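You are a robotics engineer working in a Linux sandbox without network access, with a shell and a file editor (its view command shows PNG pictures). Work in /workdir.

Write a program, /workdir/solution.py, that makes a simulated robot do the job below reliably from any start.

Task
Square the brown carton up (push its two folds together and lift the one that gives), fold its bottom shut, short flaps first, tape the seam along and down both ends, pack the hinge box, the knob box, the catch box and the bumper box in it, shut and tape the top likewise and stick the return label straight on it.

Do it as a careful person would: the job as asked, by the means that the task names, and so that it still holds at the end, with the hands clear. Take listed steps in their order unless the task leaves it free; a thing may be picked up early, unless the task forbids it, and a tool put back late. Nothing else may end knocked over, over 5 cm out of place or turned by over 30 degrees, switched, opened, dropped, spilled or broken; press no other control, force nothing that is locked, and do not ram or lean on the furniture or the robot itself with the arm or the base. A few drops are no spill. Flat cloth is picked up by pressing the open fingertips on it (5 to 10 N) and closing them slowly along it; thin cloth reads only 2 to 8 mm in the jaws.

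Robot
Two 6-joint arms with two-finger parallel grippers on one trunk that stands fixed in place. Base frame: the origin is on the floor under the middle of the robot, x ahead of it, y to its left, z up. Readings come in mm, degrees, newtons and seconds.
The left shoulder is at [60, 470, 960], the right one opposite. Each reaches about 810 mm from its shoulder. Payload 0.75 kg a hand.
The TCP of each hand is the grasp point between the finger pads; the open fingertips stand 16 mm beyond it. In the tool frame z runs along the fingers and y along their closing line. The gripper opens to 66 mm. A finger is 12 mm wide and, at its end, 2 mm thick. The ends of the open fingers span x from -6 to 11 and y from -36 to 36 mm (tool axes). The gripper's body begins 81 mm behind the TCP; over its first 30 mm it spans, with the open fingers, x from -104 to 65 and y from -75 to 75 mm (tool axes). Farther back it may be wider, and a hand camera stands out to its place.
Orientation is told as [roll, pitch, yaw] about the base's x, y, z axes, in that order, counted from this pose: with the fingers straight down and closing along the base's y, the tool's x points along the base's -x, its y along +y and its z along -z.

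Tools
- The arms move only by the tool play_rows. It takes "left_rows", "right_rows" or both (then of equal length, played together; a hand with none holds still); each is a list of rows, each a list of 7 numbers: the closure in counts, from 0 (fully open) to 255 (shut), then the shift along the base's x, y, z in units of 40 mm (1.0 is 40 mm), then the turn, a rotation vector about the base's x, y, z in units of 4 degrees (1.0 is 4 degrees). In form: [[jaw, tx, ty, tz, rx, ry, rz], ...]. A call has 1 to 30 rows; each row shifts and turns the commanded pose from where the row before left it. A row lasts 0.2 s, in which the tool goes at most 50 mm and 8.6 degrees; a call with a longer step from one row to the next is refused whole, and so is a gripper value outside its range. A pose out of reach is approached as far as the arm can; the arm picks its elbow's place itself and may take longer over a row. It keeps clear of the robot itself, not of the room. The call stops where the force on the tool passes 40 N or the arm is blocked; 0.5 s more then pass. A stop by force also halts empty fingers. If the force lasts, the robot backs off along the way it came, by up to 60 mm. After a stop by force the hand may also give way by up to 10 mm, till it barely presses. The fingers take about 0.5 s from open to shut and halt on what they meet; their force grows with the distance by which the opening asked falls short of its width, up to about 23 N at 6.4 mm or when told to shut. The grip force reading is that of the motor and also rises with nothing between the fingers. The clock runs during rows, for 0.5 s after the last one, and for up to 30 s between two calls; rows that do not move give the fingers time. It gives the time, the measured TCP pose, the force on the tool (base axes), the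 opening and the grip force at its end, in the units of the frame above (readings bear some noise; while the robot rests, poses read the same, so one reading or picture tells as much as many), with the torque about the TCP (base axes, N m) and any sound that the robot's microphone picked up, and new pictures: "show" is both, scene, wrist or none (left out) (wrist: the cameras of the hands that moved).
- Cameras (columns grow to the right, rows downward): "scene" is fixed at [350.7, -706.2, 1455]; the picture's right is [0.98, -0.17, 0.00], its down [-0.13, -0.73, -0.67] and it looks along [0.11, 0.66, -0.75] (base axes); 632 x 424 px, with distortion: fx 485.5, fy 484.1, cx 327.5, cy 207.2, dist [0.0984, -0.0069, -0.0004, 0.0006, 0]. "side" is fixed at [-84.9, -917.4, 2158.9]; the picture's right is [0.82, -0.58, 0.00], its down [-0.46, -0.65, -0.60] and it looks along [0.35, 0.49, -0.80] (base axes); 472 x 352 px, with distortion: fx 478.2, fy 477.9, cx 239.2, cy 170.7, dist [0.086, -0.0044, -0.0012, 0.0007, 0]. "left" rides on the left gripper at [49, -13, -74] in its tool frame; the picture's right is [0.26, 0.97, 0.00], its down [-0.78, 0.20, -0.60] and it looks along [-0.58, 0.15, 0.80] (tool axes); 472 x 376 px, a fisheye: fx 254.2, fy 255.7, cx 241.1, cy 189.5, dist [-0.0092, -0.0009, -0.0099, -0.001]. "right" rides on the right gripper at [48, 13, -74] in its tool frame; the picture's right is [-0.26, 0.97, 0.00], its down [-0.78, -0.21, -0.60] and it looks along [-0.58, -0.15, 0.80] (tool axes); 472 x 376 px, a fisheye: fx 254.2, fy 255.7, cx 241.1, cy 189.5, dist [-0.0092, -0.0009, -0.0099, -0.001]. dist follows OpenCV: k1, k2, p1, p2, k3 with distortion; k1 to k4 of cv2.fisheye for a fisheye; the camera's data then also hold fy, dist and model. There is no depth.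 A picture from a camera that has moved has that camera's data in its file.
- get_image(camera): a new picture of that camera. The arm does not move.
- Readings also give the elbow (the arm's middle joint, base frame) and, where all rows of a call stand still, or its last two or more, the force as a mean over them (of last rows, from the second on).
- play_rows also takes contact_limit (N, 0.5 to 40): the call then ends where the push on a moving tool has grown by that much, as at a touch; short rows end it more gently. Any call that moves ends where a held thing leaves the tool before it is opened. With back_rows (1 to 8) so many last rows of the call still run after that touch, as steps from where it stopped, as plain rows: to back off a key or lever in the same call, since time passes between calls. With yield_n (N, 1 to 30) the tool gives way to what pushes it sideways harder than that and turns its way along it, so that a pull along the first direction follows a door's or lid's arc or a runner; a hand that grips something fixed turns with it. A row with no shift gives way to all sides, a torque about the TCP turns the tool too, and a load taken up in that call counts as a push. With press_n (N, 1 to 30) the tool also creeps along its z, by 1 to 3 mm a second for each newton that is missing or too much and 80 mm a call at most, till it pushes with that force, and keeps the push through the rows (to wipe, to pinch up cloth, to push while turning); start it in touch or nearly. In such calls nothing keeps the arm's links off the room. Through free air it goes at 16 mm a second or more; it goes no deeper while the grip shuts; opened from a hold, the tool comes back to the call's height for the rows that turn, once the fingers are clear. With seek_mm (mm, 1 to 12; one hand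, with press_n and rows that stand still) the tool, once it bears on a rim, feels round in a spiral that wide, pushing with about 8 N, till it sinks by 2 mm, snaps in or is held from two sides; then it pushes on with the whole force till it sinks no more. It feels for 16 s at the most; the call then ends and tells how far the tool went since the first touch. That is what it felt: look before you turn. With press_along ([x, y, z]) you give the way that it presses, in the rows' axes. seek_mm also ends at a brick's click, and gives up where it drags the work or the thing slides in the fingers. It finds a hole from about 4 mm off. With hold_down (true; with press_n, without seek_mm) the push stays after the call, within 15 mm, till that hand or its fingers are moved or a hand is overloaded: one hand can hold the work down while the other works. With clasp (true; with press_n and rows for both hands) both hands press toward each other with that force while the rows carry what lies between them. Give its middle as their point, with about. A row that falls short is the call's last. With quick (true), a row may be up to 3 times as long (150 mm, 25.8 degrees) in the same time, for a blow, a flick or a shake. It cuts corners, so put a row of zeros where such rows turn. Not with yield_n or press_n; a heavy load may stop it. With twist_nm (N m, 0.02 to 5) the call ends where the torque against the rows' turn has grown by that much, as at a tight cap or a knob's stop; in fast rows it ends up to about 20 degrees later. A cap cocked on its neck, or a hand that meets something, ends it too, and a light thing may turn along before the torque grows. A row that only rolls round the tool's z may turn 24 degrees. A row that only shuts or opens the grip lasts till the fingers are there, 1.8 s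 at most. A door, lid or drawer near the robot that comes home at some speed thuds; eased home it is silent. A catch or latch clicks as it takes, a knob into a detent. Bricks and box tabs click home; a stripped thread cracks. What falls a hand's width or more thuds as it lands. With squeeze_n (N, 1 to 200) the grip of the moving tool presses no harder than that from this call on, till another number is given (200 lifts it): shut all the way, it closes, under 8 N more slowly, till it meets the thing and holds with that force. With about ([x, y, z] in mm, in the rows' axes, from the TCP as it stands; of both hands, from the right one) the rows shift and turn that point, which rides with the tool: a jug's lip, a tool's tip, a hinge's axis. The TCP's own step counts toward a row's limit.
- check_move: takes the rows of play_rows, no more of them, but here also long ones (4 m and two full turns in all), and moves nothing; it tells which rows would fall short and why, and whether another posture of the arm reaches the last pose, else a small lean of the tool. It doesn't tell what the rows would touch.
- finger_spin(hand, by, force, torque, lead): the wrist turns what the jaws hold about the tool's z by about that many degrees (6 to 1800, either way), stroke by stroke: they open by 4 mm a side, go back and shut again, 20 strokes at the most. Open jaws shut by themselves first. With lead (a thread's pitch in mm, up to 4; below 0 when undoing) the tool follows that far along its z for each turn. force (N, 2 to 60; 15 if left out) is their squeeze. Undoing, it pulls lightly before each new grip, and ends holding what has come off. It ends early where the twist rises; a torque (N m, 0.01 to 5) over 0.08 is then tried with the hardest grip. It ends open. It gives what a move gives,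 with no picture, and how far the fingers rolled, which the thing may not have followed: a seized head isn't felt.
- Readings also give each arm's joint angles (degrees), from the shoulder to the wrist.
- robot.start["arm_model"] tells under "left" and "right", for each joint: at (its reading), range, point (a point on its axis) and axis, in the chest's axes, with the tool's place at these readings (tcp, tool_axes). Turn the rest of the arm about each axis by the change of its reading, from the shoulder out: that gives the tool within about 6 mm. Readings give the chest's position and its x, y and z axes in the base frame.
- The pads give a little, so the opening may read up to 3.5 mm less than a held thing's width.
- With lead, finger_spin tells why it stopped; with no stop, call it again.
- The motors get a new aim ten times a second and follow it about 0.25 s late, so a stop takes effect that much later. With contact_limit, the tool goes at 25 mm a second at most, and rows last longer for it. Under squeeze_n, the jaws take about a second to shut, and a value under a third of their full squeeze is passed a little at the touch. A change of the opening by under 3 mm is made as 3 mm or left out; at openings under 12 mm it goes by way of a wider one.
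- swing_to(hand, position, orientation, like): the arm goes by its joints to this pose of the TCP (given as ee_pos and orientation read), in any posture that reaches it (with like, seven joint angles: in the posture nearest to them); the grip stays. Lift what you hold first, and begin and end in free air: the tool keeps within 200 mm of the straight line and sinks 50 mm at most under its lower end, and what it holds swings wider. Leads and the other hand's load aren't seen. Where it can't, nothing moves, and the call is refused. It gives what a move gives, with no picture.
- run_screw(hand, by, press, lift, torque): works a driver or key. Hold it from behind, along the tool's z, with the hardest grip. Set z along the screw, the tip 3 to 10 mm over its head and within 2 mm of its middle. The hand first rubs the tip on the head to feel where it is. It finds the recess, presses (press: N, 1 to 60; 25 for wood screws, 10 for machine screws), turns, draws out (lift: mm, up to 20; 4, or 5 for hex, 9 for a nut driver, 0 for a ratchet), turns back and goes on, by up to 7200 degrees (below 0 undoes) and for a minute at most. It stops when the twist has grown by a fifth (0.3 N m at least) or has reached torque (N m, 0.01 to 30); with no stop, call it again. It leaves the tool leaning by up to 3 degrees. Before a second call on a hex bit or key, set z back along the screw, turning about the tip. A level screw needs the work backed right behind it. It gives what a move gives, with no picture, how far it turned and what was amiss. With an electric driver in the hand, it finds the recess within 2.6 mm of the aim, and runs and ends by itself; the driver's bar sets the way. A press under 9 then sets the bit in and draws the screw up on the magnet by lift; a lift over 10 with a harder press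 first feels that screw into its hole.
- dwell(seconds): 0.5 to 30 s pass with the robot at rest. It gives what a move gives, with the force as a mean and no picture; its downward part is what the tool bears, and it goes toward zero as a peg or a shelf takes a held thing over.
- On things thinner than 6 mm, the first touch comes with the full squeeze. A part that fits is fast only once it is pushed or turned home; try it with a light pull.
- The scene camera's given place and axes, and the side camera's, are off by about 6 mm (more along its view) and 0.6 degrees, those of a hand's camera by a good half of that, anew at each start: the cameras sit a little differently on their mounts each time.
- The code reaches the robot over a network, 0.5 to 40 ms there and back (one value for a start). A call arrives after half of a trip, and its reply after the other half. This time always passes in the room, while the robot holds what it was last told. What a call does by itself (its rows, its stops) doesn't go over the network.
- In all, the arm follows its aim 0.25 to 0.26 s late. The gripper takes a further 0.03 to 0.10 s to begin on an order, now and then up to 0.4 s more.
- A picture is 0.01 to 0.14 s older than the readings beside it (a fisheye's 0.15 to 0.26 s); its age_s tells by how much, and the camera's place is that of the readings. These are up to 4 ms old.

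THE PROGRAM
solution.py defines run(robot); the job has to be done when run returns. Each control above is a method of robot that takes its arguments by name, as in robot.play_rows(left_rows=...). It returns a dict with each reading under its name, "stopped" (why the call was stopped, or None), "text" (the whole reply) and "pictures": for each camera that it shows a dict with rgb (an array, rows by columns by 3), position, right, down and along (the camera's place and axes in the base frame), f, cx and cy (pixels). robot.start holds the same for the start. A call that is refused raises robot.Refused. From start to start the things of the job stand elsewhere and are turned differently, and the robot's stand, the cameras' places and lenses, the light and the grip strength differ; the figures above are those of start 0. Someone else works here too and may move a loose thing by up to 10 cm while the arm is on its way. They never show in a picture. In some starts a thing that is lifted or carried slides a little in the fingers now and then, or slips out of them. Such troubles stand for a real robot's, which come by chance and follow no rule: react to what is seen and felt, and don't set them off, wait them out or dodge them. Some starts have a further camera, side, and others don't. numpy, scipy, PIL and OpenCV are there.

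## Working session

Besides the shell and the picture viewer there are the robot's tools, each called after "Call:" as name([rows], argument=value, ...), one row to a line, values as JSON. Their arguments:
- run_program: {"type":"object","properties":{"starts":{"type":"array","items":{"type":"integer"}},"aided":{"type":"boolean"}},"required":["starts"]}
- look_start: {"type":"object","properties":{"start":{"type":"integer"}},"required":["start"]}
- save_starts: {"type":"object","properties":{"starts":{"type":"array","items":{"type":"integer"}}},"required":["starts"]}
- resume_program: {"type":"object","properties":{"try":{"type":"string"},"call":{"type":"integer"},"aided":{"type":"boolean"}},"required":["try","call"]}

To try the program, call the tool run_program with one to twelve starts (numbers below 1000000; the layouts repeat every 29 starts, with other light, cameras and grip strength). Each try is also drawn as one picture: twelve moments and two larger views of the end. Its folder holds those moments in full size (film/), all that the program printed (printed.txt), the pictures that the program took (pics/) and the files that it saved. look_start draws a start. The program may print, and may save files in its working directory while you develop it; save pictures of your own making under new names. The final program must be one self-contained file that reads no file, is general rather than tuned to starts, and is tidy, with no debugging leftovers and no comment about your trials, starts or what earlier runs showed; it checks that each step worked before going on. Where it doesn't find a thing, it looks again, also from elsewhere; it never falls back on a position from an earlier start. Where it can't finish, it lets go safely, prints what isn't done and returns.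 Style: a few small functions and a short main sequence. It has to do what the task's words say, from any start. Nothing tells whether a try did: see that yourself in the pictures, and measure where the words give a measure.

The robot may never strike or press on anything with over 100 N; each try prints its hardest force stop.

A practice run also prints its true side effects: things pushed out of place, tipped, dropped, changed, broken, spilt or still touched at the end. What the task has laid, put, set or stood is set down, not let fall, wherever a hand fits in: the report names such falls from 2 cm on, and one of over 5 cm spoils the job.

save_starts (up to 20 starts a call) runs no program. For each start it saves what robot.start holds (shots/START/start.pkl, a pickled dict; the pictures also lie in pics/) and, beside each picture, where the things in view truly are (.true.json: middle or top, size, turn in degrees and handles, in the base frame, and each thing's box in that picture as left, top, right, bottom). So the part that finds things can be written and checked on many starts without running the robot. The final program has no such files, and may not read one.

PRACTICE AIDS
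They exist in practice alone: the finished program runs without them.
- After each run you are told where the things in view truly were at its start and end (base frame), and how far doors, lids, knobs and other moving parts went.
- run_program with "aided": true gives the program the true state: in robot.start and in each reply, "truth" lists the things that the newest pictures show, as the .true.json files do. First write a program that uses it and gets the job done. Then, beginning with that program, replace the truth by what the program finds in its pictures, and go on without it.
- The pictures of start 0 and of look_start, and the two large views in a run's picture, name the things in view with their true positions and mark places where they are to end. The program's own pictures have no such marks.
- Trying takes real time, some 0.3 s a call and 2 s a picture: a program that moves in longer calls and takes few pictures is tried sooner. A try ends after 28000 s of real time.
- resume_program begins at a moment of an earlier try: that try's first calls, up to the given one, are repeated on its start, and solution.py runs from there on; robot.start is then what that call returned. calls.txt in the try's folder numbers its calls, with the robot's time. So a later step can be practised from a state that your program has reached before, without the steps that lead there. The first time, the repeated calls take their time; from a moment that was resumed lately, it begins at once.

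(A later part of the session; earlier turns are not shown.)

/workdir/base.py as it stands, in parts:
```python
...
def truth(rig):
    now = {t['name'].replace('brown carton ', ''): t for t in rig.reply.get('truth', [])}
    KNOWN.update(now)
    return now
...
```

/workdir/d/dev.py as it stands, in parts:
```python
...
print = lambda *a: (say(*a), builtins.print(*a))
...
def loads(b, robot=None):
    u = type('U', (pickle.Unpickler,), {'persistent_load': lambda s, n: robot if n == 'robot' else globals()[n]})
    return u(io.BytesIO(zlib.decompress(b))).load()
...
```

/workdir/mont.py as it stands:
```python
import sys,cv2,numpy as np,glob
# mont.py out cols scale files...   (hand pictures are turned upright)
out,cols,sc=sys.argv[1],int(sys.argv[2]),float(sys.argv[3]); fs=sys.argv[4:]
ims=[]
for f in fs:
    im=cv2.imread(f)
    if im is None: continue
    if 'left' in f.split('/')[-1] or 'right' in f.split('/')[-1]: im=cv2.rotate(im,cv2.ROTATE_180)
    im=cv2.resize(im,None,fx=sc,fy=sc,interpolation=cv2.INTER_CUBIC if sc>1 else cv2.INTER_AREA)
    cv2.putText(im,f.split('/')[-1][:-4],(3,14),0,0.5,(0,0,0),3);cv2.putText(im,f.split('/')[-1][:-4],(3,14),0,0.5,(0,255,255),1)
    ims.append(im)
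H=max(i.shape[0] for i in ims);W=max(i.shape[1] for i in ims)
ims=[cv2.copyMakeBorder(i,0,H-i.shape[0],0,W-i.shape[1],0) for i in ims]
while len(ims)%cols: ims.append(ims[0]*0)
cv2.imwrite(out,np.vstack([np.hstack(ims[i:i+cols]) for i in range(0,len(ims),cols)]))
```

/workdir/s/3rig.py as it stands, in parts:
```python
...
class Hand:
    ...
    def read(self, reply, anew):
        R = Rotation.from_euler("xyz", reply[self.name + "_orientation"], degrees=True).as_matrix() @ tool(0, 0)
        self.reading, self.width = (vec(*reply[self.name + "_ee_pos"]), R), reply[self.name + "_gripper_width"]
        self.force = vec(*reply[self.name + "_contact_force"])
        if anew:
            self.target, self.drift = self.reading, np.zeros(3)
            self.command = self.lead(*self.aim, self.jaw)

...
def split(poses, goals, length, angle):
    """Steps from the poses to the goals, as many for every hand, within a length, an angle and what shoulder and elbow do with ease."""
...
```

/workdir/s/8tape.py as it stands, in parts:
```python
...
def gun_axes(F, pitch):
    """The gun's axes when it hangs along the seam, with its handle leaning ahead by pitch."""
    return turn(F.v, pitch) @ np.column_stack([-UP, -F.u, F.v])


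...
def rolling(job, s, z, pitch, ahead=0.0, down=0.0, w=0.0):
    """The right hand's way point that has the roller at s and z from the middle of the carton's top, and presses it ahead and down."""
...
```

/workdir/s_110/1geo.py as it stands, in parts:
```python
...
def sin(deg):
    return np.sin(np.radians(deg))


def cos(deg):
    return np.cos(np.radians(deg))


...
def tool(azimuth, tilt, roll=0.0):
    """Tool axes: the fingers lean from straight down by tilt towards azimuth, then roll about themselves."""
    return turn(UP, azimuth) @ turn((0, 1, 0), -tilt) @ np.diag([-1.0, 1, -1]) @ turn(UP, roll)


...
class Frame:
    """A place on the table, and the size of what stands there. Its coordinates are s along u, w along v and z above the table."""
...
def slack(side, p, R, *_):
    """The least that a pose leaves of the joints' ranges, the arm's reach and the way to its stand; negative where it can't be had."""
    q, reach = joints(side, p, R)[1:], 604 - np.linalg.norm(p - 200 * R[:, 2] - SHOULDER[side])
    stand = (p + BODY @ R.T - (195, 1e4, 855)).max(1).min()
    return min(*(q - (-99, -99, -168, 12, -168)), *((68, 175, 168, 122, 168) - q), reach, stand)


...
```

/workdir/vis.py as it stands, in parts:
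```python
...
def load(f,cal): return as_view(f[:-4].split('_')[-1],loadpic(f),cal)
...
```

```bash
cd /workdir; cat > t_a2.py <<'E'
from vis import *
exec(open('s/9run.py').read())
class J: pass
pts=[(-145,-50,-12),(-126,-38,-12,6.5),(-126,-8,-12,8),(-126,26,-5),(-126,36,-5),(-105,23,2),(-105,14,5,0,9),(90,14,10,.3,9),(144,0,50),(138,-10,73),(126,-22,73,-7),(126,-49,73,-9,.7)]
for top in (177,103):
  for pose in ((380,-75,-50),(368,-64,-44),(395,-90,-56),(410,-62,-50)):
    print(top,pose)
    for a in (36,42,48,54,60):
        j=J(); j.carton=F=Frame(*pose,(227,157,top)); R=tool(F.yaw+90,a); G=R.T@gun_axes(F,0); j.held=G@(252,-33,0),G
        high=177-top
        ex=[(-60, high + 10, 0, 0, 0, -190), (-165, high, -5, 0, 0, -130), (-160, high - 20, -10)]
        print('  a',a,[int(slack('right',*rolling(j,*p))) for p in ex],[int(slack('right',*rolling(j,*p))) for p in pts])
E
python3 t_a2.py
```

```text
177 (380, -75, -50)
  a 36 [44, 35, -21] [-2, -5, -22, -16, -22, 12, 23, 48, 29, 15, 16, 14]
  a 42 [49, 41, -2] [14, 13, -3, 2, -3, 31, 42, 51, 37, 21, 21, 19]
  a 48 [53, 46, 14] [32, 32, 15, 21, 14, 50, 49, 42, 44, 25, 25, 23]
  a 54 [52, 51, 32] [41, 42, 35, 39, 33, 44, 40, 32, 47, 29, 29, 26]
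  a 60 [49, 54, 43] [44, 45, 45, 46, 48, 37, 33, 23, 50, 32, 32, 29]
177 (368, -64, -44)
  a 36 [46, 38, -5] [13, 10, -6, -4, -10, 20, 30, 45, 6, -9, 1, 1]
  a 42 [52, 45, 13] [31, 30, 12, 14, 8, 39, 50, 53, 26, 10, 12, 10]
  a 48 [52, 50, 31] [43, 44, 32, 33, 27, 50, 46, 44, 36, 17, 18, 16]
  a 54 [48, 54, 45] [46, 47, 46, 50, 46, 41, 38, 34, 41, 22, 23, 20]
  a 60 [44, 50, 44] [41, 45, 49, 42, 44, 33, 30, 25, 44, 26, 26, 24]
177 (395, -90, -56)
  a 36 [41, 31, -34] [-16, -18, -35, -25, -32, 6, 18, 49, 33, 23, 23, 21]
  a 42 [46, 37, -16] [1, 0, -17, -7, -13, 24, 36, 50, 41, 27, 27, 24]
  a 48 [50, 43, 0] [18, 18, 1, 10, 4, 42, 51, 41, 47, 31, 31, 28]
  a 54 [53, 48, 18] [35, 36, 20, 28, 22, 47, 43, 31, 53, 34, 34, 31]
  a 60 [53, 51, 34] [40, 41, 39, 46, 40, 40, 36, 22, 49, 37, 37, 34]
177 (410, -62, -50)
  a 36 [46, 35, -35] [-17, -20, -37, -31, -37, -4, 4, 34, 6, -5, 4, 3]
  a 42 [52, 42, -17] [0, -1, -17, -12, -18, 14, 24, 54, 27, 12, 13, 11]
  a 48 [52, 49, 1] [18, 18, 1, 6, 0, 33, 44, 44, 37, 18, 19, 17]
  a 54 [47, 54, 19] [36, 37, 21, 24, 18, 44, 41, 34, 41, 23, 23, 21]
  a 60 [43, 51, 36] [40, 42, 40, 43, 37, 36, 33, 24, 44, 27, 27, 24]
103 (380, -75, -50)
  a 36 [44, 35, -21] [30, 29, 14, 27, 21, 51, 51, 46, 34, 10, 10, 6]
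  a 42 [49, 41, -2] [36, 36, 33, 45, 40, 46, 42, 37, 38, 15, 14, 11]
  a 48 [53, 46, 14] [38, 39, 39, 49, 48, 39, 35, 28, 41, 19, 18, 15]
  a 54 [52, 51, 32] [41, 42, 42, 42, 44, 32, 28, 19, 44, 22, 21, 18]
  a 60 [49, 54, 43] [39, 43, 44, 37, 38, 26, 22, 9, 46, 25, 24, 20]
103 (368, -64, -44)
  a 36 [46, 38, -5] [37, 37, 31, 40, 34, 52, 49, 48, 26, -7, -1, -4]
  a 42 [52, 45, 13] [40, 41, 40, 49, 49, 44, 40, 39, 31, 5, 6, 3]
  a 48 [52, 50, 31] [43, 44, 44, 45, 47, 36, 32, 30, 35, 11, 11, 8]
  a 54 [48, 54, 45] [39, 44, 46, 38, 39, 28, 24, 21, 38, 16, 15, 12]
  a 60 [44, 50, 44] [35, 39, 42, 32, 33, 22, 18, 12, 41, 19, 19, 15]
103 (395, -90, -56)
  a 36 [41, 31, -34] [16, 14, 0, 16, 11, 49, 50, 45, 40, 17, 16, 13]
  a 42 [46, 37, -16] [31, 32, 18, 34, 29, 49, 44, 36, 43, 21, 20, 16]
  a 48 [50, 43, 0] [35, 35, 35, 45, 45, 41, 37, 26, 46, 24, 23, 19]
  a 54 [53, 48, 18] [37, 38, 38, 46, 47, 35, 31, 17, 48, 27, 26, 22]
  a 60 [53, 51, 34] [38, 40, 41, 40, 42, 30, 26, 8, 47, 29, 28, 24]
103 (410, -62, -50)
  a 36 [46, 35, -35] [14, 13, -1, 10, 5, 39, 46, 49, 26, -2, 0, -2]
  a 42 [52, 42, -17] [31, 31, 18, 29, 24, 47, 44, 39, 31, 7, 7, 4]
  a 48 [52, 49, 1] [35, 35, 35, 44, 42, 39, 35, 30, 35, 13, 12, 9]
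  a 54 [47, 54, 19] [37, 38, 38, 41, 43, 31, 27, 20, 38, 17, 16, 13]
  a 60 [43, 51, 36] [37, 40, 41, 35, 36, 25, 21, 11, 41, 20, 19, 16]
```

```bash
cd /workdir; for s in 1 9; do grep -A40 '== 8' runs/111_start$s/log.txt | cut -c1-190; done; ls runs/111_start1/ck_5* runs/111_start3/ck_5* runs/111_start7/ck_5*
```

```text
== 8 stick the label on
[step] #506 t=935  Kbf=90 Ktf=90 ftf=90 ltf=90 lw=89 rtf=90 carton:432,-26,792 y-48 t90
  #513 !! hands (99, 0) slack (-5, 'l', 0)
   shut #535 tip 2,-54,88 e 2,4,7 w0.0 F -1,-0,3 ('label', '-1,-17,84', 'y1 t0', [76.0, 114.0, 0.0], [815.0, 834.0])
   off #539 tip -0,-123,213 e -0,-1,-2 w0.0 F 4,4,-2 ('label', '-1,-97,184', 'y1 t43', [76.0, 114.0, 0.0], [887.0, 960.0])
  #542_56 feeder  None err False 0.05/2 
[take_label] #542 t=980  Kbf=90 Ktf=90 ftf=90 ltf=90 lw=89 rtf=90 carton:452,-140,792 y-48 t90
   down #546 tip -40,33,119 e 2,2,4 w0.0 F -1,0,4 ('label', '-2,33,114', 'y-88 t0', [76.0, 114.0, 0.0], [845.0, 864.0])
   back #553 tip -102,31,107 e 11,0,37 w0.0 F -14,2,25 ('label', '-9,34,106', 'y-88 t0', [76.0, 114.0, 0.0], [844.0, 847.0])
   wiped #560 tip -114,31,146 e -3,1,-17 w0.0 F 2,-1,-10 ('label', '-20,34,131', 'y-88 t8', [76.0, 114.0, 0.0], [862.0, 879.0])
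[lay_label] #560 t=1024  Kbf=90 Ktf=90 fbf=90 ftf=90 ltf=90 lw=89 rtf=90 carton:437,-120,819 y-48 t90
  #565_57 upright  None err False 0.11/36 -0,103,90,90,90,90
   label -73,33 6.6 0.18/11
Gave up because the label is not seen straight on the carton. Not done: stick the label on.
== 8 stick the label on
[step] #548 t=1025  Ktf=90 ftf=90 ltf=90 lw=88 rtf=90 carton:430,-29,792 y-49 t90
  #555 !! hands (99, 0) slack (-5, 'l', 0)
  #574 !! hands (99, 0) slack (0, 'l', 0)
  #575 !! hands (99, 0) slack (0, 'l', 0)
   shut #577 tip -1,-55,88 e -1,3,8 w0.0 F 11,4,-0 ('label', '2,-16,85', 'y-1 t0', [76.0, 114.0, 0.0], [815.0, 834.0])
   off #581 tip 1,-122,214 e 1,-0,-1 w0.0 F 1,1,-2 ('label', '4,-95,184', 'y0 t43', [76.0, 114.0, 0.0], [887.0, 961.0])
  #584_62 feeder  None err False 0.04/1 
[take_label] #584 t=1071  Ktf=90 ftf=90 ltf=90 lw=88 rtf=90 carton:453,-144,792 y-50 t90
   down #588 tip -42,30,120 e 0,0,5 w0.0 F 2,-0,2 ('label', '-1,25,116', 'y-90 t3', [76.0, 114.0, 0.0], [845.0, 867.0])
   back #595 tip -105,28,105 e 9,-2,35 w0.0 F -0,1,18 ('label', '-6,25,106', 'y-90 t0', [76.0, 114.0, 0.0], [844.0, 847.0])
   wiped #602 tip -114,30,152 e -4,-0,-10 w0.0 F 2,-0,-8 ('label', '-18,28,129', 'y-89 t14', [76.0, 114.0, 0.0], [855.0, 883.0])
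[lay_label] #602 t=1115  Ktf=90 fbf=90 ftf=90 ltf=90 lw=88 rtf=90 carton:437,-121,816 y-50 t89
  #603 view_carton:1 {'heard': 'thud'}
   label -3,30 0.7 0.86/52
[done] #608 t=1123  Ktf=90 ftf=90 ltf=90 lw=88 rtf=90 carton:407,-96,792 y-47 t90
The carton is packed, taped and labelled.
runs/111_start1/ck_501.bin
runs/111_start1/ck_506.bin
runs/111_start1/ck_542.bin
runs/111_start1/ck_560.bin
runs/111_start3/ck_50.bin
runs/111_start3/ck_503.bin
runs/111_start3/ck_513.bin
runs/111_start3/ck_518.bin
runs/111_start3/ck_554.bin
runs/111_start3/ck_572.bin
runs/111_start7/ck_504.bin
runs/111_start7/ck_540.bin
runs/111_start7/ck_558.bin
runs/111_start7/ck_59.bin
```

```bash
cd /workdir; grep -A30 '== 7' runs/111_start2/log.txt | cut -c1-190 | head -20; grep -h 'open_wide\]\|fold_long_flaps\].*[Kf]tf' runs/111_start*/log.txt | grep -v 't=[34]' | cut -c1-130
```

```text
== 7 shut and tape the top
[step] #391 t=730  fbf=90 ftf=-52 lw=87 rbf=90 carton:459,-94,792 y-50 t90 inside:400,-143,748 y-50
  #404 !! hands (99, 0) slack (0, 'l', 1)
[fold_short_flaps] #416 t=791  Kbf=90 ftf=-52 ltf=90 lw=87 rbf=90 rtf=92 carton:435,-32,792 y-51 t90
  #424 !! hands (70, 5) slack (0, 'r', 5)
  #425 !! hands (13, 7) slack (22, 'l', 8)
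  #427 !! hands (11, 0) slack (0, 'r', 0)
[fold_long_flaps] #427 t=839  Kbf=90 Ktf=31 ftf=-47 ltf=89 lw=87 rbf=90 rtf=89 carton:359,-106,792 y-63 t90 inside:290,-140,748 y-63
  #434 !! hands (99, 0) slack (-5, 'l', 0)
  #435 !! hands (99, 0) slack (-5, 'l', 0)
  #436 !! hands (99, 0) slack (0, 'l', 0)
  #437 !! hands (99, 0) slack (0, 'l', 0)
  #440 !! hands (99, 0) slack (0, 'l', 1)
  #448 !! hands (70, 5) slack (-1, 'r', 6)
  #449 !! hands (13, 7) slack (24, 'l', 8)
  #451 !! hands (11, 0) slack (0, 'r', 0)
[fold_long_flaps] #451 t=910  Ktf=40 ftf=-59 ltf=89 lw=87 rbf=90 rtf=89 carton:383,-82,792 y-47 t90 inside:326,-135,748 y-47
  #458 !! hands (99, 0) slack (-9, 'l', 0)
  #459 !! hands (99, 0) slack (-5, 'l', 0)
  #460 !! hands (99, 0) slack (-1, 'l', 0)
[fold_long_flaps] #415 t=801  Ktf=53 ftf=53 ltf=89 lw=88 rbf=90 rtf=89 carton:437,-51,792 y-48 t90
[fold_long_flaps] #107 t=213  Kbf=53 fbf=53 ftf=2 lbf=96 lw=89 rbf=96 carton:312,-131,866 y-47 t90 inside:368,-78,911 y-47
[fold_long_flaps] #421 t=798  Kbf=90 Ktf=53 ftf=53 ltf=89 lw=89 rbf=90 rtf=89 carton:415,-47,792 y-48 t90
[open_wide] #337 t=618  Kbf=90 fbf=90 ftf=-52 lbf=94 lw=87 carton:454,-89,792 y-50 t90
[fold_long_flaps] #509 t=962  Kbf=90 Ktf=53 ftf=6 ltf=89 lw=87 rbf=90 rtf=89 carton:409,-62,792 y-50 t90 inside:350,-112,748 y-50
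[fold_long_flaps] #533 t=1032  Ktf=53 ftf=53 ltf=89 lw=88 rbf=90 rtf=89 carton:439,-30,792 y-49 t90
[fold_long_flaps] #135 t=283  Kbf=53 fbf=53 ftf=2 lbf=97 lw=87 rbf=97 carton:317,-132,866 y-49 t90 inside:374,-81,911 y-49
[fold_long_flaps] #427 t=839  Kbf=90 Ktf=31 ftf=-47 ltf=89 lw=87 rbf=90 rtf=89 carton:359,-106,792 y-63 t90 inside:290,-140,748 y-
[fold_long_flaps] #451 t=910  Ktf=40 ftf=-59 ltf=89 lw=87 rbf=90 rtf=89 carton:383,-82,792 y-47 t90 inside:326,-135,748 y-47
[fold_long_flaps] #475 t=980  Ktf=39 ftf=-59 ltf=89 lw=88 rbf=90 rtf=88 carton:377,-77,792 y-54 t90 inside:315,-122,748 y-54
[fold_long_flaps] #499 t=1051  Ktf=40 ftf=-59 ltf=88 lw=88 rbf=90 rtf=88 carton:376,-77,792 y-53 t90 inside:314,-123,748 y-53
[fold_long_flaps] #526 t=1129  Ktf=40 ftf=-59 ltf=88 lw=88 rbf=90 rtf=88 carton:376,-77,792 y-53 t90 inside:315,-124,748 y-53
[fold_long_flaps] #550 t=1199  Ktf=40 ftf=-59 ltf=88 lw=88 rbf=90 rtf=88 carton:376,-76,792 y-54 t90 inside:314,-121,748 y-54
[fold_long_flaps] #574 t=1270  Ktf=40 ftf=-59 ltf=88 lw=88 rbf=90 rtf=88 carton:377,-77,792 y-53 t90 inside:316,-123,748 y-53
[fold_long_flaps] #598 t=1342  Ktf=40 ftf=-59 ltf=88 lw=88 rbf=90 rtf=88 carton:378,-78,792 y-53 t90 inside:317,-125,748 y-53
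[fold_long_flaps] #622 t=1413  Ktf=53 ftf=-59 ltf=89 lw=88 rbf=90 rtf=89 carton:432,-32,792 y-49 t90
[fold_long_flaps] #636 t=1468  Ktf=53 ftf=-59 ltf=89 lw=88 rbf=90 rtf=89 carton:376,-80,792 y-52 t90 inside:316,-127,748 y-52
[fold_long_flaps] #660 t=1540  Ktf=53 ftf=-59 ltf=88 lw=88 rbf=90 rtf=89 carton:377,-78,792 y-53 t90 inside:315,-124,748 y-53
[fold_long_flaps] #684 t=1612  Ktf=53 ftf=-59 ltf=88 lw=88 rbf=90 rtf=89 carton:376,-78,792 y-53 t90 inside:315,-124,748 y-53
[fold_long_flaps] #708 t=1683  Ktf=53 ftf=-59 ltf=88 lw=88 rbf=90 rtf=89 carton:376,-77,792 y-54 t90 inside:314,-122,748 y-54
[fold_long_flaps] #732 t=1754  Ktf=53 ftf=-59 ltf=88 lw=88 rbf=90 rtf=89 carton:375,-77,792 y-54 t90 inside:314,-123,748 y-54
[fold_long_flaps] #427 t=827  Kbf=90 Ktf=53 ftf=53 ltf=89 lw=88 rbf=90 rtf=90 carton:416,-44,792 y-48 t90
[open_wide] #286 t=540  ftf=-49 lw=88 rbf=94 carton:454,-91,792 y-49 t90
[fold_long_flaps] #458 t=891  Ktf=53 ftf=8 ltf=89 lw=88 rbf=90 rtf=90 carton:406,-65,792 y-48 t90
[fold_long_flaps] #482 t=960  Ktf=53 ftf=53 ltf=89 lw=88 rbf=90 rtf=90 carton:430,-30,792 y-49 t90
[fold_long_flaps] #128 t=267  Kbf=53 fbf=53 ftf=2 lbf=97 lw=88 rbf=98 carton:345,-128,866 y-47 t90 inside:401,-76,911 y-47
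[fold_long_flaps] #415 t=784  ftf=15 ltf=88 lw=87 rbf=90 rtf=72 carton:465,-24,782 y-46 t55
[fold_long_flaps] #440 t=832  ftf=15 ltf=88 lw=87 rbf=90 rtf=73 carton:492,5,792 y-45 t90 inside:438,-50,748 y-45
[fold_long_flaps] #465 t=882  ftf=16 ltf=88 lw=87 rbf=90 rtf=73 carton:498,2,792 y-47 t90 inside:442,-51,748 y-47
[fold_long_flaps] #118 t=252  Kbf=53 fbf=53 ftf=2 lbf=97 lw=88 rbf=98 carton:321,-128,866 y-49 t90 inside:379,-77,911 y-49
[fold_long_flaps] #414 t=806  Ktf=53 ftf=53 ltf=89 lw=88 rbf=90 rtf=90 carton:424,-47,792 y-47 t90
[fold_long_flaps] #422 t=826  Ktf=53 fbf=90 ftf=53 ltf=89 lw=88 rbf=90 rtf=90 carton:423,-43,792 y-47 t90
[open_wide] #289 t=536  fbf=90 ftf=-51 lw=88 rbf=94 carton:452,-90,792 y-50 t90
[fold_long_flaps] #461 t=885  Ktf=53 ftf=53 ltf=89 lw=88 rbf=90 rtf=90 carton:414,-48,792 y-48 t90
```

```bash
cd /workdir; cat pk.py | head -30; for s in 0 1 2 3 4 6 7 8 9 11; do echo "s$s"; grep -h 'packed' runs/111_start$s/log.txt | tr '\n' ' ' | sed 's/   packed//g' | cut -c1-200; echo; done; grep -A24 '== 6' runs/111_start6/log.txt | cut -c1-170
```

```text
import json,sys,numpy as np,glob
for D in sorted(glob.glob('runs/'+sys.argv[1]+'*')):
  print(D[5:]); I=None
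  for l in open(D+'/truth.jsonl'):
    r=json.loads(l)
    T={t['name'].replace('brown carton ',''):t for t in r['truth'] or []}
    if 'left wall' in T and 'right wall' in T:
        p,q=np.array(T['left wall']['centre']),np.array(T['right wall']['centre']); I=((p+q)/2,np.arctan2(*(q-p)[1::-1]))
    if r['where'][0].startswith('stow') and not r['cam'] and I and (len(sys.argv)>2 or r['where'][0]==last):
        c,a=I; u=np.array([np.cos(a),np.sin(a)]); v=np.array([-u[1],u[0]]); f=lambda p:'%.0f,%.0f,%.0f'%((np.array(p[:2])-c[:2])@u,(np.array(p[:2])-c[:2])@v,p[2]-740)
        print(' ',r['call'],r['where'][0][5:],'C%.0f,%.0f'%tuple(c[:2]),'tcp',f(r['right_ee_pos']),'w%.0f'%r['right_gripper_width'],*[n[0]+':'+f(t['centre'])+' y%.0f'%((t['yaw']-np.degrees(a))%180-90)+(' t%d'%t['tilt'] if t['tilt'] else '') for n,t in T.items() if n.endswith(' box') and np.linalg.norm(np.array(t['centre'][:2])-c[:2])<120])
    last='stow:28'
s0
 catch -66,27 -20 0.00/0  bumper 82,30 0 0.00/0  hinge -31,19 5 0.83/4  knob 24,16 1 0.69/3 

s1
 catch -73,27 -20 0.00/0  bumper 86,27 10 0.00/0  hinge -39,28 2 0.78/3  knob 21,39 -2 0.75/3 

s2
 catch -91,29 -20 0.00/0  bumper 86,34 10 0.00/0  hinge -42,25 20 0.00/0  knob -2,9 12 0.43/5 

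s3
 catch -84,22 -10 0.00/0  bumper 82,31 0 0.00/0  hinge -55,23 -10 0.26/1  knob 26,10 5 0.70/9 

s4
 catch -91,30 -20 0.00/0  bumper 78,34 -10 0.00/0  hinge -36,32 20 0.00/0  knob 27,17 10 0.58/2 

s6
 catch -91,29 -20 0.00/0  bumper 8,21 10 0.00/0  hinge -43,42 1 0.92/12  knob 75,25 1 0.93/14 

s7
 catch -73,27 -20 0.00/0  bumper 86,34 10 0.00/0  hinge -25,36 20 0.00/0  knob 25,43 -1 0.58/4 

s8
 catch -73,20 -20 0.00/0  bumper 89,39 0 0.00/0  hinge -38,39 -2 0.77/3  knob 1,11 12 0.44/6 

s9
 catch -87,26 -10 0.00/0  bumper 89,31 10 0.00/0  hinge -25,22 20 0.00/0  knob 20,25 0 0.44/4 The carton is packed, taped and labelled. 

s11
 catch -73,27 -20 0.00/0  bumper 75,37 0 0.00/0  hinge -37,35 3 0.78/3  knob 21,13 -1 0.90/9 

== 6 pack the boxes
[step] #230 t=428  fbf=90 lw=87 rbf=97 carton:455,-16,792 y-49 t90
[open_wide] #246 t=464  ftf=-52 lw=87 rbf=96 carton:456,-85,792 y-49 t90
  #253 pick l catch True w43.3 ('in tool', '0,-2,11', 't', 1)
[carry catch] #257 t=488  ftf=-52 lw=87 rbf=96 carton:456,-85,792 y-49 t90
  #264 pick r catch True w42.9 ('in tool', '11,0,6', 't', 0)
   packed catch -91,29 -20 0.00/0
[pack_box catch] #282 t=532  fbf=90 ftf=-52 lbf=90 lw=87 carton:456,-86,792 y-49 t90 inside:398,-136,748 y-49
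  #289 pick l bumper True w22.4 ('in tool', '-1,-2,18', 't', 90)
[carry bumper] #293 t=556  Kbf=90 fbf=90 ftf=-52 lbf=90 lw=87 carton:456,-86,792 y-49 t90 inside:398,-136,748 y-49
  #300 pick r bumper True w22.4 ('in tool', '12,0,11', 't', 90)
   packed bumper 8,21 10 0.00/0
[pack_box bumper] #315 t=590  fbf=90 ftf=-52 lbf=90 lw=87 carton:486,-113,792 y-50 t90 inside:427,-162,748 y-50
  #322 pick l hinge True w49.4 ('in tool', '1,2,14', 't', 0)
[carry hinge] #326 t=613  Kbf=90 fbf=90 ftf=-52 lbf=90 lw=87 carton:486,-113,792 y-50 t90 inside:427,-162,748 y-50
  #333 pick r hinge True w49.4 ('in tool', '22,-1,6', 't', 0)
   packed hinge -43,42 1 0.92/12
[pack_box hinge] #351 t=655  fbf=90 ftf=-52 lbf=90 lw=87 carton:487,-110,792 y-49 t90 inside:429,-161,748 y-49
  #358 pick l knob True w51.3 ('in tool', '6,-3,17', 't', 0)
[carry knob] #362 t=680  Kbf=90 fbf=90 ftf=-52 lbf=90 lw=87 carton:487,-110,792 y-49 t90 inside:429,-161,748 y-49
  #369 pick r knob True w51.3 ('in tool', '22,0,11', 't', 0)
   packed knob 75,25 1 0.93/14
[pack_box knob] #382 t=709  fbf=90 ftf=-52 lbf=90 lw=87 carton:487,-110,792 y-49 t90 inside:429,-160,748 y-49
== 7 shut and tape the top
[step] #382 t=709  fbf=90 ftf=-52 lbf=90 lw=87 carton:487,-110,792 y-49 t90 inside:429,-160,748 y-49
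```

```bash
cd /workdir; cat > pk.py <<'E'
import json,sys,numpy as np,glob
for D in sorted(glob.glob('runs/'+sys.argv[1]+'*')):
  print(D[5:]); I=None
  for l in open(D+'/truth.jsonl'):
    r=json.loads(l)
    T={t['name'].replace('brown carton ',''):t for t in r['truth'] or []}
    if 'left wall' in T and 'right wall' in T:
        p,q=np.array(T['left wall']['centre']),np.array(T['right wall']['centre']); I=((p+q)/2,np.arctan2(*(q-p)[1::-1]))
    w=r['where'][0].split(':')[0]
    if I and ((w in('stow','push_aside','see_packed') and len(sys.argv)>2 and not r['cam']) or (w=='see_packed' and r['cam']=='right')):
        c,a=I; u=np.array([np.cos(a),np.sin(a)]); v=np.array([-u[1],u[0]]); f=lambda p:'%.0f,%.0f,%.0f'%((np.array(p[:2])-c[:2])@u,(np.array(p[:2])-c[:2])@v,p[2]-740)
        print(' ',r['call'],r['where'][0],'C%.0f,%.0f'%tuple(c[:2]),'tcp',f(r['right_ee_pos']),'w%.0f'%r['right_gripper_width'],*[n[0]+':'+f(t['centre'])+' y%.0f'%((t['yaw']-np.degrees(a))%180-90)+(' t%d'%t['tilt'] if t['tilt'] else '') for n,t in T.items() if n.endswith(' box') and np.linalg.norm(np.array(t['centre'][:2])-c[:2])<120])
E
python3 pk.py 111_start6 all | tail -32; for s in 0 1 2 3 4 7 8 9 11; do python3 pk.py 111_start$s | tail -1; done; grep -n 'pick\|STOP\|thud\|Trying' runs/111_start6/log.txt | head -12 | cut -c1-160
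```

```text
111_start6
  265 stow:4 C400,-138 tcp -8,34,233 w43 c:0,21,226 y1
  269 stow:9 C400,-138 tcp -8,37,226 w43 c:1,24,218 y1
  270 stow:13 C400,-138 tcp -40,36,80 w43 c:-27,23,73 y1
  271 stow:15 C400,-138 tcp -40,34,34 w43 c:-25,22,26 y1
  272 stow:17 C400,-138 tcp -40,33,32 w54 c:-23,22,22 y1 t13
  273 stow:18 C400,-138 tcp -39,36,67 w54 c:-23,22,22 y1 t11
  274 push_aside:5 C400,-138 tcp -40,36,68 w0 c:-23,22,22 y1 t11
  275 push_aside:7 C400,-138 tcp -40,37,69 w0 c:-23,22,22 y1 t11
  276 push_aside:8 C400,-138 tcp -40,38,70 w0 c:-23,22,22 y1 t11
  277 push_aside:9 C400,-138 tcp -11,31,75 w0 c:-82,24,21 y-7
  278 push_aside:12 C400,-138 tcp -11,31,76 w0 c:-82,24,21 y-7
  279 see_packed:2 C400,-138 tcp -8,38,224 w66 c:-82,24,21 y-7
111_start0
111_start1
111_start2
111_start3
111_start4
111_start7
111_start8
111_start9
111_start11
5:  #21 pick l catch True w43.3 ('in tool', '-1,3,11', 't', 1)
10:  #52 pick l bumper True w23.2 ('in tool', '-1,3,14', 't', 91)
22:  #116 STOP ['fold_short_flaps:14', 'shut:7'] stopped in row 3 (right hand): the held thing left the tool; the commanded pose is now the measured one
59:  #253 pick l catch True w43.3 ('in tool', '0,-2,11', 't', 1)
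61:  #264 pick r catch True w42.9 ('in tool', '11,0,6', 't', 0)
64:  #289 pick l bumper True w22.4 ('in tool', '-1,-2,18', 't', 90)
66:  #300 pick r bumper True w22.4 ('in tool', '12,0,11', 't', 90)
69:  #322 pick l hinge True w49.4 ('in tool', '1,2,14', 't', 0)
71:  #333 pick r hinge True w49.4 ('in tool', '22,-1,6', 't', 0)
74:  #358 pick l knob True w51.3 ('in tool', '6,-3,17', 't', 0)
76:  #369 pick r knob True w51.3 ('in tool', '22,0,11', 't', 0)
83:  #415 STOP ['fold_long_flaps:10', 'shut:9'] stopped in row 11 (right hand): the force on the tool passed its limit at 47 N (the readings are from after the Traceback (most recent call last):
  File "/workdir/pk.py", line 12, in <module>
    print(' ',r['call'],r['where'][0],'C%.0f,%.0f'%tuple(c[:2]),'tcp',f(r['right_ee_pos']),'w%.0f'%r['right_gripper_width'],*[n[0]+':'+f(t['centre'])+' y%.0f'%((t['yaw']-np.degrees(a))%180-90)+(' t%d'%t['tilt'] if t['tilt'] else '') for n,t in T.items() if n.endswith(' box') and np.linalg.norm(np.array(t['centre'][:2])-c[:2])<120])
                                                                        ~^^^^^^^^^^^^^^^^
KeyError: 'right_ee_pos'
Traceback (most recent call last):
  File "/workdir/pk.py", line 12, in <module>
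    print(' ',r['call'],r['where'][0],'C%.0f,%.0f'%tuple(c[:2]),'tcp',f(r['right_ee_pos']),'w%.0f'%r['right_gripper_width'],*[n[0]+':'+f(t['centre'])+' y%.0f'%((t['yaw']-np.degrees(a))%180-90)+(' t%d'%t['tilt'] if t['tilt'] else '') for n,t in T.items() if n.endswith(' box') and np.linalg.norm(np.array(t['centre'][:2])-c[:2])<120])
                                                                        ~^^^^^^^^^^^^^^^^
KeyError: 'right_ee_pos'
Traceback (most recent call last):
  File "/workdir/pk.py", line 12, in <module>
    print(' ',r['call'],r['where'][0],'C%.0f,%.0f'%tuple(c[:2]),'tcp',f(r['right_ee_pos']),'w%.0f'%r['right_gripper_width'],*[n[0]+':'+f(t['centre'])+' y%.0f'%((t['yaw']-np.degrees(a))%180-90)+(' t%d'%t['tilt'] if t['tilt'] else '') for n,t in T.items() if n.endswith(' box') and np.linalg.norm(np.array(t['centre'][:2])-c[:2])<120])
                                                                        ~^^^^^^^^^^^^^^^^
KeyError: 'right_ee_pos'
Traceback (most recent call last):
  File "/workdir/pk.py", line 12, in <module>
    print(' ',r['call'],r['where'][0],'C%.0f,%.0f'%tuple(c[:2]),'tcp',f(r['right_ee_pos']),'w%.0f'%r['right_gripper_width'],*[n[0]+':'+f(t['centre'])+' y%.0f'%((t['yaw']-np.degrees(a))%180-90)+(' t%d'%t['tilt'] if t['tilt'] else '') for n,t in T.items() if n.endswith(' box') and np.linalg.norm(np.array(t['centre'][:2])-c[:2])<120])
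                                                                        ~^^^^^^^^^^^^^^^^
KeyError: 'right_ee_pos'
Traceback (most recent call last):
  File "/workdir/pk.py", line 12, in <module>
    print(' ',r['call'],r['where'][0],'C%.0f,%.0f'%tuple(c[:2]),'tcp',f(r['right_ee_pos']),'w%.0f'%r['right_gripper_width'],*[n[0]+':'+f(t['centre'])+' y%.0f'%((t['yaw']-np.degrees(a))%180-90)+(' t%d'%t['tilt'] if t['tilt'] else '') for n,t in T.items() if n.endswith(' box') and np.linalg.norm(np.array(t['centre'][:2])-c[:2])<120])
                                                                        ~^^^^^^^^^^^^^^^^
KeyError: 'right_ee_pos'
Traceback (most recent call last):
  File "/workdir/pk.py", line 12, in <module>
    print(' ',r['call'],r['where'][0],'C%.0f,%.0f'%tuple(c[:2]),'tcp',f(r['right_ee_pos']),'w%.0f'%r['right_gripper_width'],*[n[0]+':'+f(t['centre'])+' y%.0f'%((t['yaw']-np.degrees(a))%180-90)+(' t%d'%t['tilt'] if t['tilt'] else '') for n,t in T.items() if n.endswith(' box') and np.linalg.norm(np.array(t['centre'][:2])-c[:2])<120])
                                                                        ~^^^^^^^^^^^^^^^^
KeyError: 'right_ee_pos'
Traceback (most recent call last):
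  File "/workdir/pk.py", line 12, in <module>
    print(' ',r['call'],r['where'][0],'C%.0f,%.0f'%tuple(c[:2]),'tcp',f(r['right_ee_pos']),'w%.0f'%r['right_gripper_width'],*[n[0]+':'+f(t['centre'])+' y%.0f'%((t['yaw']-np.degrees(a))%180-90)+(' t%d'%t['tilt'] if t['tilt'] else '') for n,t in T.items() if n.endswith(' box') and np.linalg.norm(np.array(t['centre'][:2])-c[:2])<120])
                                                                        ~^^^^^^^^^^^^^^^^
KeyError: 'right_ee_pos'
Traceback (most recent call last):
  File "/workdir/pk.py", line 12, in <module>
    print(' ',r['call'],r['where'][0],'C%.0f,%.0f'%tuple(c[:2]),'tcp',f(r['right_ee_pos']),'w%.0f'%r['right_gripper_width'],*[n[0]+':'+f(t['centre'])+' y%.0f'%((t['yaw']-np.degrees(a))%180-90)+(' t%d'%t['tilt'] if t['tilt'] else '') for n,t in T.items() if n.endswith(' box') and np.linalg.norm(np.array(t['centre'][:2])-c[:2])<120])
                                                                        ~^^^^^^^^^^^^^^^^
KeyError: 'right_ee_pos'
Traceback (most recent call last):
  File "/workdir/pk.py", line 12, in <module>
    print(' ',r['call'],r['where'][0],'C%.0f,%.0f'%tuple(c[:2]),'tcp',f(r['right_ee_pos']),'w%.0f'%r['right_gripper_width'],*[n[0]+':'+f(t['centre'])+' y%.0f'%((t['yaw']-np.degrees(a))%180-90)+(' t%d'%t['tilt'] if t['tilt'] else '') for n,t in T.items() if n.endswith(' box') and np.linalg.norm(np.array(t['centre'][:2])-c[:2])<120])
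                                                                        ~^^^^^^^^^^^^^^^^
KeyError: 'right_ee_pos'
Traceback (most recent call last):
  File "/workdir/pk.py", line 12, in <module>
    print(' ',r['call'],r['where'][0],'C%.0f,%.0f'%tuple(c[:2]),'tcp',f(r['right_ee_pos']),'w%.0f'%r['right_gripper_width'],*[n[0]+':'+f(t['centre'])+' y%.0f'%((t['yaw']-np.degrees(a))%180-90)+(' t%d'%t['tilt'] if t['tilt'] else '') for n,t in T.items() if n.endswith(' box') and np.linalg.norm(np.array(t['centre'][:2])-c[:2])<120])
                                                                        ~^^^^^^^^^^^^^^^^
KeyError: 'right_ee_pos'
```

```bash
cd /workdir; sed -i "s/f(r\['right_ee_pos'\]),'w%.0f'%r\['right_gripper_width'\]/f(r.get('right_ee_pos',c)),'w%.0f'%r.get('right_gripper_width',0)/" pk.py; python3 pk.py 111_start6 all 2>&1 | tail -28 | cut -c1-150; for s in 0 1 2 3 4 7 8 9 11; do python3 pk.py 111_start$s 2>&1| tail -1 | cut -d' ' -f9-; done; sed -n 4,14p runs/111_start6/log.txt | cut -c1-170; python3 - <<'E'
import json
for s in range(29):
    import glob
    f=glob.glob(f'/workdir/shots/{s}/pics/*.true.json')+glob.glob(f'/workdir/shots/{s}/*.true.json')
    T={}
    for g in f:
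        d=json.load(open(g)); d=d if isinstance(d,list) else d.get('things',d)
        for t in d: T[t['name']]=t
    print(s,[(n[0],t['tilt']) for n,t in T.items() if n.endswith(' box') and t.get('tilt')],end=' ')
E
```

```text
  307 stow:15 C400,-138 tcp 16,35,44 w22 c:-82,24,21 y-7 b:27,23,31 y1 t90
  308 stow:17 C400,-138 tcp 15,34,43 w35 c:-82,24,21 y-7 b:24,24,29 y1 t101
  309 stow:18 C400,-138 tcp 16,38,76 w35 c:-82,24,21 y-7 b:-5,24,16 y-1 t180
  310 push_aside:5 C400,-138 tcp 17,39,79 w0 c:-82,24,21 y-7 b:-5,24,16 y-1 t180
  311 push_aside:9 C400,-138 tcp -10,32,76 w0 c:-43,30,21 y-9 b:48,27,16 y-1 t180
  312 see_packed:2 C429,-164 tcp -47,31,234 w66 c:-82,23,21 y-8 b:10,23,16 y0 t180
  313 see_packed:3 C429,-164 tcp 0,0,52 w0 c:-82,23,21 y-8 b:10,23,16 y0 t180
  334 stow:4 C429,-164 tcp -7,36,233 w49 h:2,13,222 y1 t1
  338 stow:9 C429,-164 tcp -7,37,226 w49 h:1,14,215 y1 t1 c:-82,23,21 y-8
  339 stow:13 C429,-164 tcp -38,33,84 w49 h:-26,10,73 y1 t1 c:-82,23,21 y-8
  340 stow:15 C432,-161 tcp -40,37,52 w49 h:-27,14,42 y1 t1 c:-81,24,21 y-8
  341 stow:17 C432,-161 tcp -40,36,47 w60 h:-30,14,34 y-6 t26 c:-85,24,21 y-4
  342 stow:18 C430,-163 tcp -40,36,69 w60 h:-32,14,34 y-6 t34 c:-86,24,21 y-4
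  343 push_aside:5 C426,-158 tcp -31,40,75 w0 h:-41,16,22 y3 c:-89,22,21 y2
  344 push_aside:7 C426,-158 tcp -31,40,76 w0 h:-41,16,22 y3 c:-89,22,21 y2
  345 push_aside:8 C430,-163 tcp -39,40,76 w0 h:-41,17,22 y4 c:-89,23,21 y3
  346 push_aside:9 C431,-163 tcp -11,31,76 w0 h:-41,17,22 y3 c:-89,22,21 y3
  347 push_aside:12 C431,-163 tcp -10,31,76 w0 h:-41,17,22 y3 c:-89,22,21 y3
  348 see_packed:2 C431,-163 tcp -8,38,226 w66 h:-41,17,22 y3 c:-89,22,21 y3
  349 see_packed:3 C431,-163 tcp 0,0,52 w0 h:-41,17,22 y3 c:-89,22,21 y3 b:3,32,16 y3 t180
  370 stow:4 C431,-163 tcp -6,35,245 w51 k:1,15,229 y1 t1
  374 stow:9 C431,-163 tcp -6,37,236 w51 h:-41,17,22 y3 k:1,16,220 y1 c:-89,22,21 y3 b:3,32,16 y3 t180
  375 stow:13 C431,-163 tcp 18,34,92 w51 h:-41,17,22 y3 k:27,14,77 y1 t1 c:-89,22,21 y3 b:3,32,16 y3 t180
  376 stow:15 C431,-163 tcp 18,43,62 w51 h:-41,17,22 y3 k:28,23,47 y1 t1 c:-89,23,21 y3 b:4,34,15 y3 t180
  377 stow:17 C432,-163 tcp 18,38,47 w63 h:-42,16,22 y3 k:32,22,46 y3 t18 c:-90,22,21 y3 b:2,33,16 y3 t180
  378 stow:18 C432,-163 tcp 18,39,77 w62 h:-42,16,22 y3 k:30,21,47 y3 t11 c:-90,22,21 y3 b:2,33,16 y3 t180
  379 see_packed:2 C432,-163 tcp -7,40,235 w66 h:-42,16,22 y3 k:66,24,33 y3 t90 c:-90,22,21 y3 b:2,33,16 y3 t180
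  380 see_packed:3 C432,-163 tcp 0,0,52 w0 h:-42,16,22 y3 k:66,24,33 y3 t90 c:-90,22,21 y3 b:2,33,16 y3 t180
h:-37,16,22 y1 t9 k:22,19,26 y1 t5 c:-87,29,21 y-2 b:86,31,19 y9
h:-38,16,22 y-0 k:22,16,26 y1 t5 c:-86,28,21 y-2 b:85,37,19 y10
h:-38,17,22 y7 k:26,15,26 y-0 t6 c:-89,27,21 y3 b:86,35,19 y8
h:-39,15,22 y-4 k:25,15,26 y1 t6 c:-85,24,21 y-4 b:85,33,19 y9
h:-40,16,22 y0 k:23,19,26 y0 t5 c:-88,28,21 y-1 b:85,35,19 y8
h:-39,17,22 y-1 k:23,18,26 y0 t5 c:-87,28,21 y-2 b:86,37,19 y8
h:-37,18,22 y0 k:27,18,27 y0 t6 c:-86,23,21 y-3 b:87,37,19 y4
h:-35,18,22 y2 t8 k:24,17,26 y-0 t6 c:-86,26,21 y-2 b:85,35,19 y8
h:-38,16,22 y-0 k:22,16,26 y1 t5 c:-86,28,21 y-2 b:85,37,19 y10
[step] #14 t=15  lw=2 carton:493,-78,742 y-79 inside:450,-86,818 y-79
  #21 pick l catch True w43.3 ('in tool', '-1,3,11', 't', 1)
[carry catch] #25 t=49  lw=2 carton:493,-78,742 y-79 inside:450,-86,818 y-79
[draw_nearer bumper] #32 t=65  lw=2 carton:493,-78,742 y-79 inside:450,-86,818 y-79
[draw_nearer bumper] #39 t=80  lw=2 carton:493,-78,742 y-79 inside:450,-86,818 y-79
[draw_nearer bumper] #46 t=96  lw=2 carton:493,-78,742 y-79 inside:450,-86,818 y-79
  #52 pick l bumper True w23.2 ('in tool', '-1,3,14', 't', 91)
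[carry bumper] #56 t=118  lw=2 carton:493,-78,742 y-79 inside:450,-86,818 y-79
[make_room] #56 t=118  lw=2 carton:493,-78,742 y-79 inside:450,-86,818 y-79
== 2 square the carton
[step] #56 t=118  lw=2 carton:493,-78,742 y-79 inside:450,-86,818 y-79
0 [] 1 [] 2 [] 3 [] 4 [] 5 [] 6 [] 7 [] 8 [] 9 [] 10 [] 11 [] 12 [] 13 [] 14 [] 15 [] 16 [] 17 [] 18 [] 19 [] 20 [] 21 [] 22 [] 23 [] 24 [] 25 [] 26 [] 27 [] 28 [] 
```

```bash
cd /workdir; cat > bx.py <<'E'
import json,sys,numpy as np,glob
D=glob.glob('runs/'+sys.argv[1])[0]; a,b=int(sys.argv[2]),int(sys.argv[3]); N=sys.argv[4].split(',')
for l in open(D+'/truth.jsonl'):
    r=json.loads(l)
    if a<=r['call']<=b:
        T={t['name']:t for t in r['truth'] or []}; f=lambda p:','.join('%.0f'%x for x in p)
        print(r['call'],r['where'][0],r['cam'] or '',*[f"{h[0]}:{f(r[h+'_ee_pos'])} w{r[h+'_gripper_width']:.0f}" for h in('left','right') if h+'_ee_pos' in r],'|',*[n[:6]+':'+f(t.get('centre') or t['top'])+' y%.0f t%s'%(t.get('yaw',0),t.get('tilt')) for n,t in T.items() if any(k in n for k in N)])
E
python3 bx.py 111_start6 14 52 bumper | cut -c1-150; python3 mont.py v/a.png 3 1.0 runs/111_start6/pics/000_scene.png $(ls runs/111_start6/pics/*_left.png | sed -n '7,11p')
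```

```text
14 look_round:5 side | bumper:597,144,752 y-108 t0
15 park:3  l:310,-10,962 w66 r:344,-380,1018 w66 | bumper:597,144,752 y-108 t0
16 hover:2  l:481,132,901 w66 r:343,-380,1018 w66 | bumper:597,144,752 y-108 t0
17 hover:3 left | bumper:597,144,752 y-108 t0
18 pick_box:8  l:476,131,810 w66 r:343,-380,1018 w66 | bumper:597,144,752 y-108 t0
19 pick_box:9  l:475,130,763 w66 r:343,-380,1018 w66 | bumper:597,144,752 y-108 t0
20 pick_box:10  l:475,130,762 w43 r:343,-380,1018 w66 | bumper:597,144,752 y-108 t0
21 pick_box:13  l:476,127,828 w43 r:343,-380,1018 w66 | bumper:597,144,752 y-108 t0
22 carry:11  l:348,281,819 w43 r:342,-380,1018 w66 | bumper:597,144,752 y-108 t0
23 carry:13  l:347,283,766 w43 r:342,-380,1018 w66 | bumper:597,144,752 y-108 t0
24 carry:14  l:347,283,765 w66 r:342,-380,1018 w66 | bumper:597,144,752 y-108 t0
25 carry:15  l:350,281,817 w66 r:342,-380,1018 w66 | bumper:597,144,752 y-108 t0
26 drag:4  l:588,150,806 w0 r:342,-380,1018 w66 | bumper:597,144,752 y-108 t0
27 drag:5  l:590,148,780 w0 r:342,-380,1018 w66 | bumper:599,143,752 y-108 t0
28 drag:6  l:506,149,756 w0 r:342,-380,1018 w66 | bumper:599,143,752 y-108 t0
29 drag:7  l:503,147,795 w0 r:342,-380,1018 w66 | bumper:599,143,752 y-108 t0
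30 park:3  l:340,304,1016 w66 r:342,-380,1018 w66 | bumper:599,143,752 y-108 t0
31 draw_nearer:10  l:352,258,967 w66 r:342,-380,1018 w66 | bumper:599,143,752 y-108 t0
32 draw_nearer:11 left | bumper:599,143,752 y-108 t0
33 drag:4  l:591,146,809 w0 r:342,-380,1018 w66 | bumper:599,143,752 y-108 t0
34 drag:5  l:591,146,780 w0 r:342,-380,1018 w66 | bumper:600,142,752 y-108 t0
35 drag:6  l:506,149,756 w0 r:342,-380,1018 w66 | bumper:598,141,752 y-108 t0
36 drag:7  l:502,145,793 w0 r:342,-380,1019 w66 | bumper:598,141,752 y-108 t0
37 park:3  l:341,303,1018 w66 r:342,-380,1019 w66 | bumper:598,141,752 y-108 t0
38 draw_nearer:10  l:352,258,965 w66 r:342,-380,1019 w66 | bumper:598,141,752 y-108 t0
39 draw_nearer:11 left | bumper:598,141,752 y-108 t0
40 drag:4  l:590,145,809 w0 r:342,-380,1019 w66 | bumper:598,141,752 y-108 t0
41 drag:5  l:591,144,780 w0 r:342,-380,1019 w66 | bumper:599,140,752 y-108 t0
42 drag:6  l:505,160,756 w0 r:342,-380,1019 w66 | bumper:569,149,760 y-108 t90
43 drag:7  l:503,160,793 w0 r:342,-380,1019 w66 | bumper:569,149,760 y-108 t90
44 park:3  l:340,304,1020 w66 r:342,-380,1019 w66 | bumper:569,149,760 y-108 t90
45 draw_nearer:10  l:350,266,964 w66 r:342,-380,1019 w66 | bumper:569,149,760 y-108 t90
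46 draw_nearer:11 left | bumper:569,149,760 y-108 t90
47 hover:2  l:551,157,912 w66 r:342,-380,1019 w66 | bumper:569,149,760 y-108 t90
48 hover:3 left | bumper:569,149,760 y-108 t90
49 pick_box:8  l:566,152,820 w66 r:342,-380,1019 w66 | bumper:569,149,760 y-108 t90
50 pick_box:9  l:565,153,773 w66 r:342,-380,1019 w66 | bumper:569,149,760 y-108 t90
51 pick_box:10  l:565,153,772 w24 r:342,-380,1019 w66 | bumper:566,150,760 y-107 t91
52 pick_box:13  l:568,151,839 w23 r:342,-380,1019 w66 | bumper:569,148,828 y-107 t91
```

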